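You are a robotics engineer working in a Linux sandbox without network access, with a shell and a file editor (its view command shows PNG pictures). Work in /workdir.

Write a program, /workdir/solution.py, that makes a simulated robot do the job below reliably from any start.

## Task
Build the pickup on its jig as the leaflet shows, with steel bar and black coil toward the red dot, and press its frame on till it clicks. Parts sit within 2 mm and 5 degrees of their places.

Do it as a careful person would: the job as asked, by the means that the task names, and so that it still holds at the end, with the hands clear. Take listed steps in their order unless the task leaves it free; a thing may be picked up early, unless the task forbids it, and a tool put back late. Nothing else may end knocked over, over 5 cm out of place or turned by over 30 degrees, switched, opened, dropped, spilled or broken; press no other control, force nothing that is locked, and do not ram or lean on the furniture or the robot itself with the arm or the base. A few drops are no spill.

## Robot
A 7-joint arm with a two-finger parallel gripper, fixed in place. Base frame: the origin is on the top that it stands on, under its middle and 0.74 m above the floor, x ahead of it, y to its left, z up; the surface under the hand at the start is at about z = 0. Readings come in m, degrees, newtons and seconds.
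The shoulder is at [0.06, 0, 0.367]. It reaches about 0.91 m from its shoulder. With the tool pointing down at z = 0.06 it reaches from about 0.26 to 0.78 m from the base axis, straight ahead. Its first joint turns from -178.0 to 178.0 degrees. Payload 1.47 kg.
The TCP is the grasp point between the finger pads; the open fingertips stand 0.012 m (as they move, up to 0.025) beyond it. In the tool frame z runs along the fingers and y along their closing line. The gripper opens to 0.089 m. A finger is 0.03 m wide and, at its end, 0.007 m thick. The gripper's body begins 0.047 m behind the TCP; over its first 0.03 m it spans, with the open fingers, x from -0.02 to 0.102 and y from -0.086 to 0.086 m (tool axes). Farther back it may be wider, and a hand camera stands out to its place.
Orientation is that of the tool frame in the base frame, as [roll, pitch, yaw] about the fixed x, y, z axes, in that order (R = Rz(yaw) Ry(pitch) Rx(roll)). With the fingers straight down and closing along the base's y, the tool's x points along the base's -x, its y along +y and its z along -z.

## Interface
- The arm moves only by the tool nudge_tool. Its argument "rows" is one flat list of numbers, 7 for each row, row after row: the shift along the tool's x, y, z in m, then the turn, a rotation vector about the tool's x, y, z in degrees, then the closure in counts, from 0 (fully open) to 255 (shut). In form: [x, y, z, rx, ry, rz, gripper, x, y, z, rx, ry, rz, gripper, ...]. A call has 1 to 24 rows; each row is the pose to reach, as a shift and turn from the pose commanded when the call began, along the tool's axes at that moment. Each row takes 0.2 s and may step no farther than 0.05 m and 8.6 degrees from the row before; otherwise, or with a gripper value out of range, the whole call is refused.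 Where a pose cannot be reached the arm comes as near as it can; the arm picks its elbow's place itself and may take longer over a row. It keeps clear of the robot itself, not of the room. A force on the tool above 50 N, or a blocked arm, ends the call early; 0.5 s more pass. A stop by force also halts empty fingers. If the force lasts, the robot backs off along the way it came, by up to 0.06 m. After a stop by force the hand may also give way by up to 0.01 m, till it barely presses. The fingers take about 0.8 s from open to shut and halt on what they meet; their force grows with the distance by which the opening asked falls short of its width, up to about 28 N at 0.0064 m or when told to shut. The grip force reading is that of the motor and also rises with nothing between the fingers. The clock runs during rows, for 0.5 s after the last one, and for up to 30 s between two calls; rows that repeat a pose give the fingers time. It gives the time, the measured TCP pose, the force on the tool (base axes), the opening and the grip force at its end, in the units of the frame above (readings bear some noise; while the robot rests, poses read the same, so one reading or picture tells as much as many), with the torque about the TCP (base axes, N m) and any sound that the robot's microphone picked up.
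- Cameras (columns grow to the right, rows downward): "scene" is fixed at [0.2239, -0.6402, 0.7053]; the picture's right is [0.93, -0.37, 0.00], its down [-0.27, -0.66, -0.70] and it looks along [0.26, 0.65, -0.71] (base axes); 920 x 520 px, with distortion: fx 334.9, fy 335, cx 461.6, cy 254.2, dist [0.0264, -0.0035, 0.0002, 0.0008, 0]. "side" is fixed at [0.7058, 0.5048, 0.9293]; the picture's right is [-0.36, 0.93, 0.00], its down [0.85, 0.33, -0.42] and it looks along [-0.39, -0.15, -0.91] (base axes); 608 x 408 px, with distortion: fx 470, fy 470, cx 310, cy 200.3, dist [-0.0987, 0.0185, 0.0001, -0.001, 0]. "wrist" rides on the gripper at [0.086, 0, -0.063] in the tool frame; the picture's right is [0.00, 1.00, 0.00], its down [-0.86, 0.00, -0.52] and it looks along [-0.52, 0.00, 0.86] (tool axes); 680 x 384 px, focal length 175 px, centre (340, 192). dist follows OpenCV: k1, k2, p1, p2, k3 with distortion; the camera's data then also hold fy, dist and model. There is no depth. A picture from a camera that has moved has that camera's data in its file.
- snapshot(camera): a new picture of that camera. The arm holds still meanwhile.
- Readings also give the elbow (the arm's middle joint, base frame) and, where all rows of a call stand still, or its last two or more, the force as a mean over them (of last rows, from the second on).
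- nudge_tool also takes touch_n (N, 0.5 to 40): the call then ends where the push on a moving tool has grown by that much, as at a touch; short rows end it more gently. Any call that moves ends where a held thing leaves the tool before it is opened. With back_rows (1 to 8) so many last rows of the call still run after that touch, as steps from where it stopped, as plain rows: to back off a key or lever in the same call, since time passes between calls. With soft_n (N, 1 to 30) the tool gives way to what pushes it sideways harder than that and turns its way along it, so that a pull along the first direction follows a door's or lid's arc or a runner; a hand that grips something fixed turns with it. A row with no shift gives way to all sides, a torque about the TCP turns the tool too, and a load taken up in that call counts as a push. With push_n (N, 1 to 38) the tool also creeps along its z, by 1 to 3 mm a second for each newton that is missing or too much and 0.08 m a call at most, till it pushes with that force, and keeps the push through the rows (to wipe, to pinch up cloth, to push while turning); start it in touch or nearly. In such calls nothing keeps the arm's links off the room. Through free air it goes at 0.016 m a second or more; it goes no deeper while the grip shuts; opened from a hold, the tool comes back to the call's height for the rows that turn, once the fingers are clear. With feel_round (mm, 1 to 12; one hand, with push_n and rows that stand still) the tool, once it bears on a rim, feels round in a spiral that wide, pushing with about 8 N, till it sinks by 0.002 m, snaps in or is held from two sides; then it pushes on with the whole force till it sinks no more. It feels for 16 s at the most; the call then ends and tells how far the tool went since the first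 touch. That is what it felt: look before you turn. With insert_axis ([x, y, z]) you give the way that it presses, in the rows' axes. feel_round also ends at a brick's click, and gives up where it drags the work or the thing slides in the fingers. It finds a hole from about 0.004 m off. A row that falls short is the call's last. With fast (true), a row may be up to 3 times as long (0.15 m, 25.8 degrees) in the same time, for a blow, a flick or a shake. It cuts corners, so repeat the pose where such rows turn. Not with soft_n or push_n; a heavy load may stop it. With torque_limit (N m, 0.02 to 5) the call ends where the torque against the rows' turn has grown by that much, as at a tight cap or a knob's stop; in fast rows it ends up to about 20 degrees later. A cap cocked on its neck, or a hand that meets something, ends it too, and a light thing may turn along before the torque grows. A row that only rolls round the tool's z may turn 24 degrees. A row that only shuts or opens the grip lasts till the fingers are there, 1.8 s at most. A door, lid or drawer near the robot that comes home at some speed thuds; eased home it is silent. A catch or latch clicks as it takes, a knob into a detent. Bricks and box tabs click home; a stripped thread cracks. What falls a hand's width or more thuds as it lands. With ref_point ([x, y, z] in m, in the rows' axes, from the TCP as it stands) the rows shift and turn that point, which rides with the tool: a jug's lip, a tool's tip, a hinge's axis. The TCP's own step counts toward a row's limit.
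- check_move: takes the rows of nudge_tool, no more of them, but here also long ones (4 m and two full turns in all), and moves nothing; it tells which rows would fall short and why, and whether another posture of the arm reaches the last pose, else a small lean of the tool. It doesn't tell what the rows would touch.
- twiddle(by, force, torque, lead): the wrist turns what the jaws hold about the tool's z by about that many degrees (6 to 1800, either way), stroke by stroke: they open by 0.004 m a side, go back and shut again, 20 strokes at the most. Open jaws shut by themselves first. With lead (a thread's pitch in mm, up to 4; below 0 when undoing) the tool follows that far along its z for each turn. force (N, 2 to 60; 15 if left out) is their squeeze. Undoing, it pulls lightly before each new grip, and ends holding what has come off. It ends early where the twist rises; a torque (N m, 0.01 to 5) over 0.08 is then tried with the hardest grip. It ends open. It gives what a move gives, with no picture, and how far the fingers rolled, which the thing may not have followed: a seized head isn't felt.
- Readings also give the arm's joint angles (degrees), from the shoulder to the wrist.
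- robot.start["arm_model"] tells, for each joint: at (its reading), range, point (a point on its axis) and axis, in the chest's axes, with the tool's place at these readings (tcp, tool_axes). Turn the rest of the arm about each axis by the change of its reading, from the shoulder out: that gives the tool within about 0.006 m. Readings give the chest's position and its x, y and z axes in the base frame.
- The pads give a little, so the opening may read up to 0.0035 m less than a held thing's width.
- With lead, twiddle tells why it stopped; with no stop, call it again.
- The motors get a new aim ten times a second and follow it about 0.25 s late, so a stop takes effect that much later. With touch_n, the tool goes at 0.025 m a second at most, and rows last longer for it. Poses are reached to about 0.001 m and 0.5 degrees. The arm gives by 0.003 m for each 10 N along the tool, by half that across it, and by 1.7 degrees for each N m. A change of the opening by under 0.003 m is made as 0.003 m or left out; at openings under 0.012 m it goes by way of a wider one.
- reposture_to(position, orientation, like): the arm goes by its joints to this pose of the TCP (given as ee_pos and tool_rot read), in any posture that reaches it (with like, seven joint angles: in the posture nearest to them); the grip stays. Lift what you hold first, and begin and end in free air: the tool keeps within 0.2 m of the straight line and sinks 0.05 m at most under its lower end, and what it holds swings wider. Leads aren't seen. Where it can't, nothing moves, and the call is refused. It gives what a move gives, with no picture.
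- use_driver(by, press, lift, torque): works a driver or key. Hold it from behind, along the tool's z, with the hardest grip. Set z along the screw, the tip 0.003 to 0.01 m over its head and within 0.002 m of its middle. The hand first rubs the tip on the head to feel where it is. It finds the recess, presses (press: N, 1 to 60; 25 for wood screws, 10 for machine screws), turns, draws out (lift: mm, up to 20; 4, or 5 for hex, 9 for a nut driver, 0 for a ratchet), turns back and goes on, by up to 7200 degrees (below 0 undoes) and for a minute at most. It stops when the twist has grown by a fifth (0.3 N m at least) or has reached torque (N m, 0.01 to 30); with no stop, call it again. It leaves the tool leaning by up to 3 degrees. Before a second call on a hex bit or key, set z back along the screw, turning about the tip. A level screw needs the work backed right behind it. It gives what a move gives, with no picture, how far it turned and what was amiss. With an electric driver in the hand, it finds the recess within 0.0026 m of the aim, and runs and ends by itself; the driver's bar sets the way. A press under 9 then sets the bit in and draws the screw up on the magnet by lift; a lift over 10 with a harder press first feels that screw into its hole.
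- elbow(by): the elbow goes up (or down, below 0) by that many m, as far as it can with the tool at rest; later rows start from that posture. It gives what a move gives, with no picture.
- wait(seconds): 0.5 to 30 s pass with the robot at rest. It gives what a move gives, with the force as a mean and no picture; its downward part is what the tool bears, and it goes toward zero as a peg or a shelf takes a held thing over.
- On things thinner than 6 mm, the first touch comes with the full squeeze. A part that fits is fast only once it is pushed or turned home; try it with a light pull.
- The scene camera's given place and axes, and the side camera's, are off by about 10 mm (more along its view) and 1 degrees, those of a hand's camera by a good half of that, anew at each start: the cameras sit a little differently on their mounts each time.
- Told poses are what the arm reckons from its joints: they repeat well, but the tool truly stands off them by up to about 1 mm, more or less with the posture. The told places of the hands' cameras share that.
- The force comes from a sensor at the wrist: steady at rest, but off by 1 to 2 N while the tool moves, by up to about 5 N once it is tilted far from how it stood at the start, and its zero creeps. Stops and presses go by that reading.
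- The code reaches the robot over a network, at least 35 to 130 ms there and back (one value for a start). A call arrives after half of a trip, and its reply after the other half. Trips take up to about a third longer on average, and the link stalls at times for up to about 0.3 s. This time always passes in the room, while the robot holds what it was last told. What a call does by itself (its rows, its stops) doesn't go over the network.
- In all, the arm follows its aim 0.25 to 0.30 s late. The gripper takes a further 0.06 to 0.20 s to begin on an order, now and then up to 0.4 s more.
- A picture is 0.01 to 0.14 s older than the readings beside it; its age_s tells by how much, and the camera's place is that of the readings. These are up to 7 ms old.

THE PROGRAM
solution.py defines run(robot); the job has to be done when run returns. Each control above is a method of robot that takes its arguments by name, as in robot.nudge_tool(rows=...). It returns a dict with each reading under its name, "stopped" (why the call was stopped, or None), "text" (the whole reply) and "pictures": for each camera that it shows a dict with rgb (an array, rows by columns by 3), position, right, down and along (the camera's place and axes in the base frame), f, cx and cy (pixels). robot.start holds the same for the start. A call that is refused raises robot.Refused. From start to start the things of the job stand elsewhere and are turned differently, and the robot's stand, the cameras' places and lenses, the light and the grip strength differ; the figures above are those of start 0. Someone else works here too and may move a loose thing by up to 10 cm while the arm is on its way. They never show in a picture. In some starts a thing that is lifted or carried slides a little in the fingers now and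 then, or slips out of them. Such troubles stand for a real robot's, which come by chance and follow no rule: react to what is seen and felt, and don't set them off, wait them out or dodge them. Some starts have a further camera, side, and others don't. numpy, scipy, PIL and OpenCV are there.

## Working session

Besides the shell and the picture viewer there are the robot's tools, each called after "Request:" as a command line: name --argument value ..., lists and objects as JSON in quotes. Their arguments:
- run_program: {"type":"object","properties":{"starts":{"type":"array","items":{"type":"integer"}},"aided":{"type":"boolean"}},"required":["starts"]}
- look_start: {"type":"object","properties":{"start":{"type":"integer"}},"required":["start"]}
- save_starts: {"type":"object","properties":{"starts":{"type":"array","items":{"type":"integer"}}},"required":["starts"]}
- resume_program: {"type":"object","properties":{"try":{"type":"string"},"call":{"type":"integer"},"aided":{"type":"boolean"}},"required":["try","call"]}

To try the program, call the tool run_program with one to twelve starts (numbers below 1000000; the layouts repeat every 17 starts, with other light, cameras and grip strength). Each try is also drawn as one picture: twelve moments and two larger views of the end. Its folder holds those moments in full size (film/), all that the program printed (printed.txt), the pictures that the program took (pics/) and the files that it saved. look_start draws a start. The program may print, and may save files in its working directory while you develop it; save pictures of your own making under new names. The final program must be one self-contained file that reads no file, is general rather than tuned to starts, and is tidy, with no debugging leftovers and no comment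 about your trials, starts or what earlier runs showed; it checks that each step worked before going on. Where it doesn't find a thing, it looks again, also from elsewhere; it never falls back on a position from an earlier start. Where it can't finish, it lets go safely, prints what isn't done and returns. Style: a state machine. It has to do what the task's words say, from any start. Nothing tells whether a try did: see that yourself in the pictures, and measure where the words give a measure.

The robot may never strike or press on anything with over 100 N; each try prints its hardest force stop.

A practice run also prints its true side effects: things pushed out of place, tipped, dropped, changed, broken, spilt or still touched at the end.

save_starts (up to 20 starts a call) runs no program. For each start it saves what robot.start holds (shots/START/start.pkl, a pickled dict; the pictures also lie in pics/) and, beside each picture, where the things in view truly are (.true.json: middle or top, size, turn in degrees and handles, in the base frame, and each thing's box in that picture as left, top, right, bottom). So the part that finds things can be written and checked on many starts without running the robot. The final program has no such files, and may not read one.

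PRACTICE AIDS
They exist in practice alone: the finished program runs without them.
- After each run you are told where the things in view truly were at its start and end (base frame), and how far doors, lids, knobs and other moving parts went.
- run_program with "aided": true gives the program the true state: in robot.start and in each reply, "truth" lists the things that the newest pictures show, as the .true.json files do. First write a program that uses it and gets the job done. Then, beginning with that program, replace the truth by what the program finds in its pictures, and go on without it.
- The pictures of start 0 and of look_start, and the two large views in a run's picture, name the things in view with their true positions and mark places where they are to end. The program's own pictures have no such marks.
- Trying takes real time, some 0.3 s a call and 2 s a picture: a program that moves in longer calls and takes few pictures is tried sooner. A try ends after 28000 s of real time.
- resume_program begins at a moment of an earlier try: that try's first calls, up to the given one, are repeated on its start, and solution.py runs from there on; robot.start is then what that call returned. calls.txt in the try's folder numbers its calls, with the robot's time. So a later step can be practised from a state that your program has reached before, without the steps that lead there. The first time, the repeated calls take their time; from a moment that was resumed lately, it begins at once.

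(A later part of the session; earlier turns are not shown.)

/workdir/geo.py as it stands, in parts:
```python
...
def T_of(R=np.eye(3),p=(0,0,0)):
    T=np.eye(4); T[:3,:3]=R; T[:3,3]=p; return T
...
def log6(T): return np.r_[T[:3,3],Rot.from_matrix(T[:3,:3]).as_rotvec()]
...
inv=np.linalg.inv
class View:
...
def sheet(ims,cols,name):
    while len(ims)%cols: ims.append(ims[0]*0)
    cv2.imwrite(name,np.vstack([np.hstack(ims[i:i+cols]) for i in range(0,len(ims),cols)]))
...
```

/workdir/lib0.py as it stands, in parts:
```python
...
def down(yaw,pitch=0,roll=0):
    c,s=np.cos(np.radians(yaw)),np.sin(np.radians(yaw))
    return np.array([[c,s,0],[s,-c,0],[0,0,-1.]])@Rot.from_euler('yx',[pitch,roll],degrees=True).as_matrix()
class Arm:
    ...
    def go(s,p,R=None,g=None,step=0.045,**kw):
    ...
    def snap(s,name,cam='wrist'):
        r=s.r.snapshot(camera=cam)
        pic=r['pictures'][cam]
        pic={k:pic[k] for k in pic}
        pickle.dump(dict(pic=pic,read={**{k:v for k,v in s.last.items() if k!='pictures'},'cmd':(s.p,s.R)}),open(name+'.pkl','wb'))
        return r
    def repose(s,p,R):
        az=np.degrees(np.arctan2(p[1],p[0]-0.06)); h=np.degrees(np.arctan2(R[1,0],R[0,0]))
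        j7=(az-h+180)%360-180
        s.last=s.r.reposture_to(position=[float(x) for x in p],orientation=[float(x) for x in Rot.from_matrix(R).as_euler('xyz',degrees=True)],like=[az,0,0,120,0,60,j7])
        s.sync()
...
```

```bash
cd /workdir; cut -c1-200 runs/006_start3/printed.txt | grep -v "^\[0.[78]" | head -72
```

```text
jig 5.3 [0.4604, 0.0977, 0.0707] [179.9, 0.1, 0.0] F [-0.1, -0.2, 0.2] gap 0.0888 0.1 q [12.4, 21.8, 1.2, 140.3, -1.7, 18.1, 15.0] None
g0 6.1 [0.4599, 0.0977, 0.0704] [179.9, 0.0, 0.0] F [0.0, -0.1, 0.0] gap 0.0888 0.0 q [12.3, 21.8, 1.2, 140.5, -1.6, 17.8, 15.0] None
g30 7.2 [0.4599, 0.0977, 0.0703] [179.9, 0.0, 0.0] F [0.0, -0.3, 0.1] gap 0.078 0.1 q [12.3, 21.8, 1.2, 140.5, -1.6, 17.8, 15.0] None
g60 8.3 [0.4599, 0.0977, 0.0703] [179.9, 0.0, 0.0] F [0.0, -0.2, 0.0] gap 0.068 0.2 q [12.3, 21.8, 1.2, 140.5, -1.6, 17.8, 15.0] None
g90 9.6 [0.4599, 0.0977, 0.0703] [179.9, 0.0, 0.0] F [0.0, -0.1, 0.0] gap 0.0581 0.1 q [12.3, 21.8, 1.2, 140.5, -1.6, 17.8, 15.0] None
g120 10.9 [0.4599, 0.0977, 0.0702] [179.9, 0.0, 0.0] F [0.0, -0.2, 0.1] gap 0.0467 0.1 q [12.3, 21.8, 1.2, 140.5, -1.6, 17.8, 15.0] None
g150 12.2 [0.4599, 0.0977, 0.0702] [179.9, 0.0, 0.0] F [0.0, -0.1, 0.1] gap 0.0367 0.1 q [12.3, 21.8, 1.2, 140.5, -1.6, 17.8, 15.0] None
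g180 13.3 [0.4599, 0.0977, 0.0701] [179.9, 0.0, 0.0] F [0.0, -0.2, 0.1] gap 0.0259 0.2 q [12.3, 21.8, 1.2, 140.5, -1.6, 17.8, 15.0] None
g210 14.4 [0.4599, 0.0977, 0.0701] [179.9, 0.0, 0.0] F [0.0, -0.2, 0.2] gap 0.0159 0.0 q [12.3, 21.8, 1.2, 140.5, -1.6, 17.7, 15.0] None
g225 15.5 [0.4599, 0.0977, 0.0701] [179.9, 0.0, 0.0] F [0.0, -0.2, 0.1] gap 0.01 0.1 q [12.3, 21.8, 1.2, 140.5, -1.7, 17.7, 15.0] None
g240 17.0 [0.4599, 0.0977, 0.07] [179.9, 0.0, 0.0] F [0.0, -0.2, 0.2] gap 0.0057 0.1 q [12.3, 21.8, 1.2, 140.5, -1.6, 17.7, 15.0] None
g255 18.3 [0.4599, 0.0978, 0.07] [179.9, 0.0, 0.0] F [0.0, -0.1, 0.1] gap 0.0 22.6 q [12.3, 21.8, 1.2, 140.5, -1.7, 17.7, 15.0] None
touch255 23.8 [0.5497, -0.1689, 0.0246] [179.9, 0.0, 0.0] F [-0.5, 0.0, 0.8] gap 0.0 22.5 q [-18.4, 41.2, -0.6, 114.9, 0.8, 23.9, -19.6] stopped in row 10: the force on the tool changed by as much as 
t: 23.8
ee_pos: [0.5497, -0.1689, 0.0246]
tool_rot: [179.9, 0.0, 0.0]
contact_force: [-0.5, 0.0, 0.8]
wrist_torque: [0.02, -0.01, 0.01]
finger_gap: 0.0
gripper_force: 22.5
joint angles: [-18.4, 41.2, -0.6, 114.9, 0.8, 23.9, -19.6]
elbow: [0.28, -0.0741, 0.553]
joints allow a turn about the tool's z of: [230.0, -190.0]
chest position: [-0.0001, 0.0001, 0.3669]
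chest axes: [[1.0, 0.0, 0.0], [0.0, 1.0, 0.0], [0.0, 0.0, 1.0]]
stopped in row 10: the force on the tool changed by as much as was asked; the commanded pose now lies on the row's line, as far along as the tool got
   wait 24.9 [0.5499, -0.169, 0.0246] [179.9, 0.0, 0.0] F [-0.2, -0.1, 0.2] gap 0.0 22.3 q [-18.4, 41.2, -0.6, 114.9, 0.8, 23.9, -19.5] None
touch225 28.5 [0.55, -0.1705, 0.0254] [179.9, 0.0, 0.0] F [-0.1, -0.1, 0.4] gap 0.0108 0.0 q [-18.6, 41.1, -0.6, 114.8, 0.8, 24.1, -19.7] stopped in row 9: the force on the tool changed by as much as 
   wait 29.6 [0.55, -0.1705, 0.0254] [179.9, 0.0, 0.0] F [-0.1, -0.1, 0.1] gap 0.0108 0.0 q [-18.5, 41.1, -0.6, 114.8, 0.8, 24.1, -19.7] None
touch200 33.4 [0.5499, -0.1697, 0.0255] [179.9, 0.0, 0.0] F [-0.1, 0.0, 0.5] gap 0.0189 0.1 q [-18.5, 41.1, -0.6, 114.9, 0.8, 24.1, -19.6] stopped in row 9: the force on the tool changed by as much as
   wait 34.5 [0.5499, -0.1697, 0.0255] [179.9, 0.0, 0.0] F [-0.3, -0.1, 0.3] gap 0.0189 0.0 q [-18.5, 41.1, -0.6, 114.9, 0.8, 24.1, -19.6] None
touch150 38.2 [0.5499, -0.1703, 0.0247] [180.0, 0.0, 0.0] F [-0.1, 0.1, 0.5] gap 0.0367 0.2 q [-18.6, 41.2, -0.5, 114.8, 0.8, 24.0, -19.7] stopped in row 9: the force on the tool changed by as much as
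   wait 39.3 [0.5499, -0.1704, 0.0247] [179.9, 0.0, 0.0] F [0.0, -0.1, 0.2] gap 0.0367 0.0 q [-18.5, 41.2, -0.6, 114.8, 0.8, 24.0, -19.7] None
touch100 43.4 [0.5507, -0.17, 0.0223] [180.0, 0.0, 0.0] F [-0.2, 0.0, 0.6] gap 0.054 0.3 q [-18.5, 41.6, -0.5, 114.5, 0.8, 23.9, -19.6] stopped in row 11: the force on the tool changed by as much as w
   wait 44.4 [0.5507, -0.1699, 0.0223] [180.0, 0.0, 0.0] F [-0.1, -0.1, 0.3] gap 0.054 0.0 q [-18.5, 41.6, -0.5, 114.5, 0.8, 23.9, -19.6] None
touch50 48.9 [0.5499, -0.1701, 0.0185] [180.0, 0.0, 0.0] F [-0.1, -0.1, 0.5] gap 0.0713 0.3 q [-18.6, 42.1, -0.5, 114.5, 0.8, 23.4, -19.7] stopped in row 13: the force on the tool changed by as much a
   wait 50.0 [0.5499, -0.1702, 0.0186] [-180.0, 0.0, 0.0] F [-0.1, -0.2, 0.3] gap 0.0713 0.1 q [-18.6, 42.1, -0.5, 114.5, 0.8, 23.4, -19.7] None
touch0 55.1 [0.55, -0.17, 0.0124] [180.0, 0.0, 0.0] F [0.1, -0.1, 0.3] gap 0.0888 0.1 q [-18.6, 43.1, -0.5, 114.1, 0.8, 22.8, -19.7] stopped in row 16: the force on the tool changed by as much as was 
   wait 56.2 [0.5498, -0.1699, 0.0124] [-180.0, 0.0, 0.0] F [-0.1, -0.1, 0.2] gap 0.0888 0.7 q [-18.6, 43.1, -0.5, 114.1, 0.8, 22.8, -19.7] None
touch255 20 0 63.0 [0.5499, -0.1697, 0.0281] [-179.9, -19.9, -90.0] F [-0.3, 0.3, 0.6] gap 0.0 18.4 q [23.5, 49.5, -34.9, 118.5, 19.4, 18.2, 70.7] stopped in row 11: the force on the tool changed by a
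touch255 -20 0 69.2 [0.5502, -0.1711, 0.0281] [-179.9, 20.1, -90.0] F [-0.2, -0.4, 0.6] gap 0.0 17.9 q [-14.8, 46.0, -11.1, 103.9, 38.3, 46.0, 36.2] stopped in row 11: the force on the tool changed by
touch255 -45 0 75.8 [0.5501, -0.1688, 0.028] [-179.9, 44.9, -89.8] F [-0.5, -0.6, 0.8] gap 0.0 18.1 q [-29.5, 57.8, -5.1, 86.0, 42.9, 71.9, 29.4] stopped in row 11: the force on the tool changed by as
STOP t: 78.7
ee_pos: [0.5495, -0.1716, 0.0472]
tool_rot: [179.4, 58.1, -90.7]
contact_force: [-0.2, -0.8, 0.0]
wrist_torque: [0.05, -0.01, -0.02]
finger_gap: 0.0
gripper_force: 18.2
joint angles: [-36.2, 65.0, -2.0, 74.5, 44.0, 87.0, 30.6]
elbow: [0.291, -0.1721, 0.443]
joints allow a turn about the tool's z of: [150.0, -250.0]
chest position: [-0.0001, 0.0001, 0.3669]
chest axes: [[1.0, 0.0, 0.0], [0.0, 1.0, 0.0], [0.0, 0.0, 1.0]]
stops so far: 1, the hardest at 52 N
stopped in row 2: the force on the tool passed its limit at 52 N (the readings are from after the stop); the commanded pose is now the measured one
touch255 -60 0 79.8 [0.5499, -0.1715, 0.0474] [179.3, 58.2, -90.7] F [-0.5, -0.5, 0.8] gap 0.0 18.6 q [-36.3, 65.1, -2.0, 74.4, 44.0, 87.1, 30.7] stopped in row 2: the force on the tool changed by as 
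touch255 0 30 86.4 [0.5501, -0.1695, 0.0236] [-149.8, 0.1, -90.2] F [0.1, 0.2, 1.0] gap 0.0 18.4 q [-14.9, 41.1, -1.5, 116.4, 127.4, 11.1, -51.2] stopped in row 13: the force on the tool changed by as
touch60 0 10 91.8 [0.5495, -0.1699, 0.0259] [-170.1, 0.0, -89.7] F [-0.2, 0.2, 1.0] gap 0.068 0.4 q [-1.3, 41.4, -14.3, 119.4, 48.7, 15.3, 31.7] stopped in row 12: the force on the tool changed by as 
[0.3, 0, 0.03] 0 every row is in reach
[0.3, 0, 0.03] 90 every row is in reach
[0.3, 0, 0.03] -90 every row is in reach
[0.27, 0, 0.03] 0 every row is in reach
[0.27, 0, 0.03] 90 every row is in reach
[0.27, 0, 0.03] -90 every row is in reach
[0.24, 0, 0.03] 0 every row is in reach
[0.24, 0, 0.03] 90 every row is in reach
[0.24, 0, 0.03] -90 every row is in reach
[0.21, 0, 0.03] 0 every row is in reach
[0.21, 0, 0.03] 90 would fall short: row 1 (row 1: the arm would meet the robot's body; short by 0.009 m and 3.0 degrees; no clear posture reaches the last pose from here; it does with the tool turned
[0.21, 0, 0.03] -90 would fall short: row 1 (row 1: the arm would meet the robot's body; short by 0.009 m and 3.0 degrees; no clear posture reaches the last pose from here; it does with the tool turne
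[0.186, -0.128, 0.03] 0 every row is in reach
```

```bash
cd /workdir
python3 - <<'E'
from geo import *
ims=[]
for g in (0,60,120,180,225,255):
    v=View(f'runs/006_start3/fing{g}.pkl')
    im=(np.clip(v.im[190:350,230:450]/255,0,1)**0.6*255).astype(np.uint8)[...,::-1]
    ims.append(cv2.resize(im,None,fx=3,fy=3,interpolation=cv2.INTER_CUBIC))
sheet(ims,3,'v/a.png')
import glob
N=T_of(np.array([[0,1,0],[-0.8557,0,-0.5176],[-0.5176,0,0.8557]]).T,[0.086,0,-0.063])
for f in sorted(glob.glob('runs/006_start3/fing*.pkl'))[:4]:
    v=View(f); r=v.read; T=T_of(Rot.from_euler('xyz',r['tool_rot'],degrees=True).as_matrix(),r['ee_pos'])
    print((inv(T)@v.T0)[:3,3].round(4),np.degrees(log6(inv(N)@inv(T)@v.T0)[3:]).round(2))
E
```

```text
[ 0.0872  0.     -0.0626] [-0.04  0.09  0.04]
[ 0.0872  0.     -0.0626] [-0.04  0.1   0.04]
[ 0.0872  0.     -0.0626] [-0.04  0.1   0.04]
[ 0.0872  0.     -0.0627] [-0.04  0.1   0.04]
```

View /workdir/v/a.png

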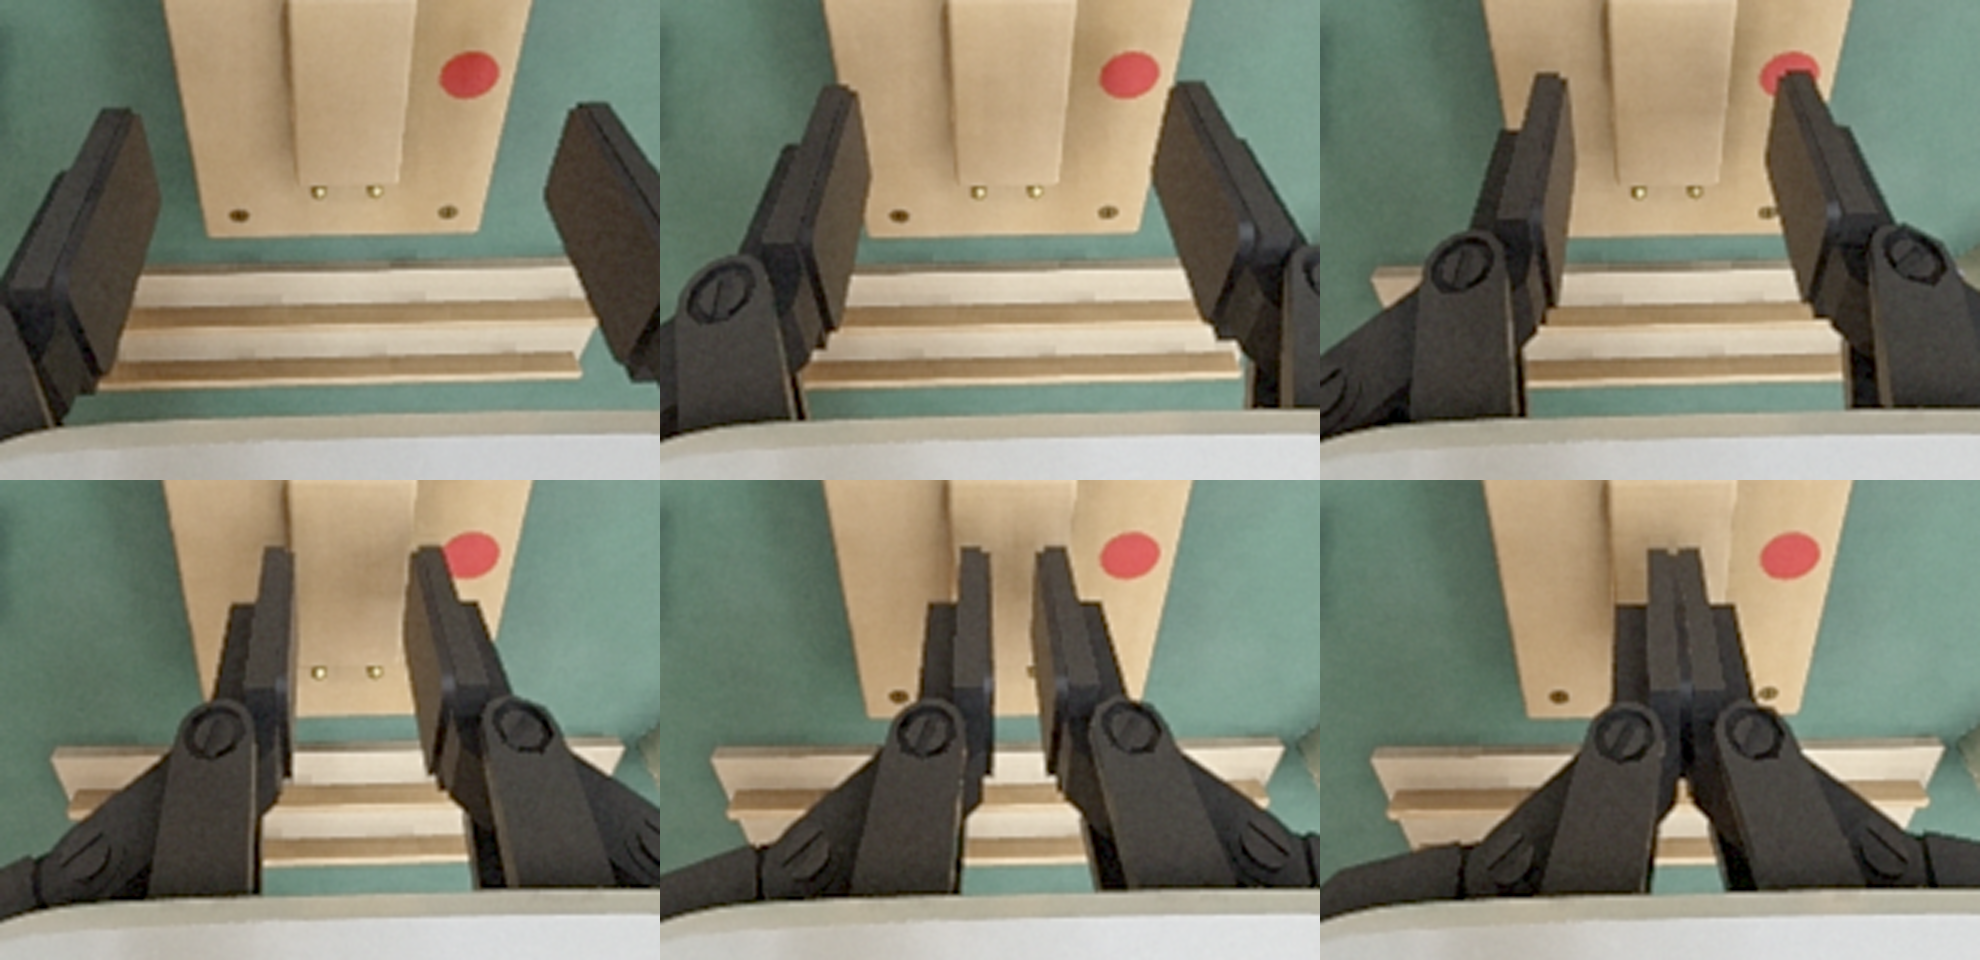

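```bash
cd /workdir
cat lib0.py > solution.py; cat >> solution.py <<'E'
def wrap(a): return (a+180)%360-180
def run(robot):
    a=Arm(robot)
    a.snap('start')
    a.go([a.p[0],a.p[1],0.37])
    a.repose([0.38,0,0.42],down(0,25))
    r=a.snap('look0')
    T={t['name']:t for t in robot.start['truth']}; T.update({t['name']:t for t in r['truth']})
    yaw=T['walnut face plate']['yaw']; Rj=Rot.from_euler('z',yaw,degrees=True).as_matrix()
    J=np.array(T['walnut face plate']['centre'])-Rj@[0.17,-0.09,0]; J[2]=0
    def az(p): return np.degrees(np.arctan2(p[1],p[0]-0.06))
    def rad(p): return np.hypot(p[0]-0.06,p[1])
    a.go([0.06+0.36*np.cos(np.radians(az(J))),0.36*np.sin(np.radians(az(J))),0.42],down(az(J),25)); r=a.snap('look1')
    T.update({t['name']:t for t in r['truth']})
    L=T.get('leaflet'); print('leaflet',L and (Rj.T@(np.array(L['centre'])-J)).round(3))
    def safe(p,h):
        R=down(h); pts=np.array([[x,y,z] for x,y,z in [(0.105,0.03,-0.05),(0.105,-0.03,-0.05),(0.03,0.09,-0.04),(-0.03,0.09,-0.04),(0.03,-0.09,-0.04),(-0.03,-0.09,-0.04),(0.02,0.055,0.015),(-0.02,0.055,0.015),(0.02,-0.055,0.015),(-0.02,-0.055,0.015)]])@R.T+p
        q=(pts-J)@Rj
        if ((np.abs(q[:,0])>0.29)&(q[:,1]>0.12)).any(): return False
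        if L:
            q=(pts-np.array([*L['centre'][:2],0]))@Rot.from_euler('z',L['yaw'],degrees=True).as_matrix()
            if (q[:,1]>-0.0965+0.5*q[:,2]-0.012).any(): return False
        elif (q[:,1]>0.14+0.5*q[:,2]).any(): return False
        j7=wrap(az(p)-h)
        return 0.2<rad(p)<0.715 and abs(j7)<150 and (rad(p)>0.27 or abs(j7)<50)
    state=dict(h=az(J))
    def move(p,h):
        h=az(p)-wrap(az(p)-h); h0=state['h']; p0=a.p.copy()
        if abs(h-h0)>1 or np.linalg.norm(p-p0)>0.05:
            z=max(0.1,p[2]); mid=(p0+p)/2; mid[2]=z
            n=12
            if not all(safe(np.r_[(p0+(p-p0)*k/n)[:2],z],h0+(h-h0)*k/n) for k in range(1,n)):
                hub=J+Rj@[0.03,-0.03,0.2]; a.go([p0[0],p0[1],max(p0[2],0.2)]); a.go(hub); a.go(hub,down((h+h0)/2)); a.go(hub,down(h)); a.go([p[0],p[1],0.2])
            else:
                a.go([p0[0],p0[1],max(z,p0[2])]); a.go(mid,down((h+h0)/2)); a.go([p[0],p[1],z],down(h))
        a.go(p,down(h)); state['h']=h
    a.go(J+Rj@[0.03,-0.03,0.25],down(az(J)))
    for k,(x,y,h) in enumerate([(-0.15,-0.13,-90),(-0.15,0.02,-90),(0.17,0.02,-90),(0.17,-0.13,-90),(0.26,-0.05,0),(0.26,0.07,0),(0,0.07,0),(0,-0.05,0),(-0.15,-0.02,90),(-0.15,0.13,90),(0.17,0.13,90),(0.17,-0.02,90)]):
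        p=J+Rj@[x,y,0.17]-0.086*down(h+yaw)[:,0]
        r=rad(p); p[:2]=[0.06,0]+(p[:2]-[0.06,0])*np.clip(r,0.275,0.71)/r
        if safe(p,h+yaw): move(p,h+yaw); r=a.snap(f'survey{k}'); T.update({t['name']:t for t in r['truth']})
    for k,(h,off,z) in enumerate([(120,0.03,0.085),(60,0.07,0.07),(0,0.05,0.1),(-60,0.03,0.07),(-120,0.07,0.085)]):
        p=J+[0,0,z]+(off-0.086)*down(h+az(J))[:,0]
        if safe(p,h+az(J)): move(p,h+az(J)); r=a.snap(f'jig{k}')
    for name in ['brass baseplate','bar magnet','nickel pickup frame','walnut face plate','maple spacer','black coil','steel keeper bar','cream coil']:
        short=name.split()[-1] if 'coil' not in name else name.split()[0]
        c=np.array(T[name]['centre']); c[2]=0; used=[]
        for k in range(3):
            best=None
            for h in np.arange(-150,151,15)+az(c):
                for off in (0.02,0.05,0.08,0.11):
                    for side in (0,-0.05,0.05):
                        R=down(h); cam=c+off*R[:,0]+side*R[:,1]; p=cam-0.086*R[:,0]+[0,0,0.072]
                        if not safe(p,h): continue
                        s=min([np.linalg.norm(cam-u) for u in used]+[0.09])-0.8*np.hypot(off-0.03,side)-0.0001*abs(h-state['h'])
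                        if best is None or s>best[0]: best=(s,p,h,cam)
            if best is None: print('no view',name); break
            move(best[1],best[2]); used.append(best[3]); r=a.snap(f'{short}{k}'); T.update({t['name']:t for t in r['truth']})
    pickle.dump(dict(T=T,J=J,yaw=yaw),open('truth.pkl','wb'))
E
```

```text
(no output)
```

Request:
run_program --starts '[0,5]' --aided true

```text
start 0: the program ran to its end; ended at 224 s after 212 calls; force stops 0; side effects: none; picture: runs/007_start0/film.png
truly, at the start (base frame, m): brass baseplate middle [0.409, 0.29, 0.014], turned 100.0 degrees; bar magnet middle [0.497, 0.4, 0.003], turned -156.0 degrees; steel keeper bar middle [0.144, 0.376, 0.009], turned -47.0 degrees; maple spacer middle [0.219, 0.592, 0.003], turned 49.0 degrees; black coil middle [0.356, 0.641, 0.021], turned -63.0 degrees; cream coil middle [0.151, 0.489, 0.006], turned -72.0 degrees; walnut face plate middle [0.504, 0.514, 0.018], turned 45.0 degrees; nickel pickup frame middle [0.233, 0.324, 0.028], turned 45.0 degrees
truly, at the end (base frame, m): brass baseplate middle [0.409, 0.29, 0.014], turned 100.0 degrees; bar magnet middle [0.497, 0.4, 0.003], turned -156.0 degrees; steel keeper bar middle [0.144, 0.376, 0.009], turned -47.0 degrees; maple spacer middle [0.219, 0.592, 0.003], turned 49.0 degrees; black coil middle [0.356, 0.641, 0.021], turned -63.0 degrees; cream coil middle [0.151, 0.489, 0.006], turned -72.0 degrees; walnut face plate middle [0.504, 0.514, 0.018], turned 45.0 degrees; nickel pickup frame middle [0.233, 0.324, 0.028], turned 45.0 degrees; leaflet middle [0.118, 0.67, 0.133], turned 46.0 degrees; copper wire spool middle [-0.157, 0.369, 0.052], turned 45.0 degrees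; copper wire spool middle [-0.187, 0.356, 0.22], turned 45.0 degrees
leaflet None
ERR [0.0011224  0.00100084 0.0029    ] t: 140.6
ee_pos: [0.5422, 0.4604, 0.0749]
tool_rot: [179.5, 0.1, 124.5]
contact_force: [-0.3, -0.1, 0.4]
wrist_torque: [0.02, -0.07, 0.0]
finger_gap: 0.0888
gripper_force: 0.1
joint angles: [31.1, 59.5, 19.0, 71.4, -21.2, 51.9, -70.1]
elbow: [0.289, 0.1578, 0.4731]
joints allow a turn about the tool's z of: [280.0, -120.0]
chest position: [0.0001, 0.0, 0.3669]
chest axes: [[1.0, 0.0, 0.0001], [0.0, 1.0, 0.0], [-0.0001, 0.0, 1.0]]
ERR [-0.0012 -0.0006 -0.0029] t: 141.7
ee_pos: [0.541, 0.4598, 0.0971]
tool_rot: [179.7, 0.1, 124.5]
contact_force: [-0.1, 0.0, -0.3]
wrist_torque: [0.03, -0.02, 0.0]
finger_gap: 0.0888
gripper_force: 0.1
joint angles: [30.7, 57.0, 19.7, 72.2, -20.6, 53.9, -70.3]
elbow: [0.285, 0.1551, 0.485]
joints allow a turn about the tool's z of: [270.0, -120.0]
chest position: [0.0001, 0.0, 0.3669]
chest axes: [[1.0, 0.0, 0.0], [0.0, 1.0, 0.0], [0.0, 0.0, 1.0]]

start 5: the program ran to its end; ended at 236 s after 224 calls; force stops 0; side effects: none; picture: runs/007_start5/film.png
truly, at the start (base frame, m): brass baseplate middle [0.229, -0.092, 0.02], turned 112.0 degrees; bar magnet middle [0.299, -0.008, 0.015], turned -50.0 degrees; steel keeper bar middle [0.437, -0.226, 0.009], turned 13.0 degrees; maple spacer middle [0.574, -0.133, 0.003], turned 151.0 degrees; black coil middle [0.267, -0.244, 0.007], turned -80.0 degrees; cream coil middle [0.183, -0.213, 0.006], turned 117.0 degrees; walnut face plate middle [0.408, -0.327, 0.018], turned -45.0 degrees; nickel pickup frame middle [0.4, -0.006, 0.012], turned -23.0 degrees
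truly, at the end (base frame, m): brass baseplate middle [0.229, -0.092, 0.02], turned 112.0 degrees; bar magnet middle [0.299, -0.008, 0.015], turned -50.0 degrees; steel keeper bar middle [0.437, -0.226, 0.009], turned 13.0 degrees; maple spacer middle [0.574, -0.133, 0.003], turned 151.0 degrees; black coil middle [0.267, -0.244, 0.007], turned -80.0 degrees; cream coil middle [0.183, -0.213, 0.006], turned 117.0 degrees; walnut face plate middle [0.408, -0.327, 0.018], turned -45.0 degrees; nickel pickup frame middle [0.4, -0.006, 0.012], turned -23.0 degrees
leaflet [0.041 0.313 0.133]
```

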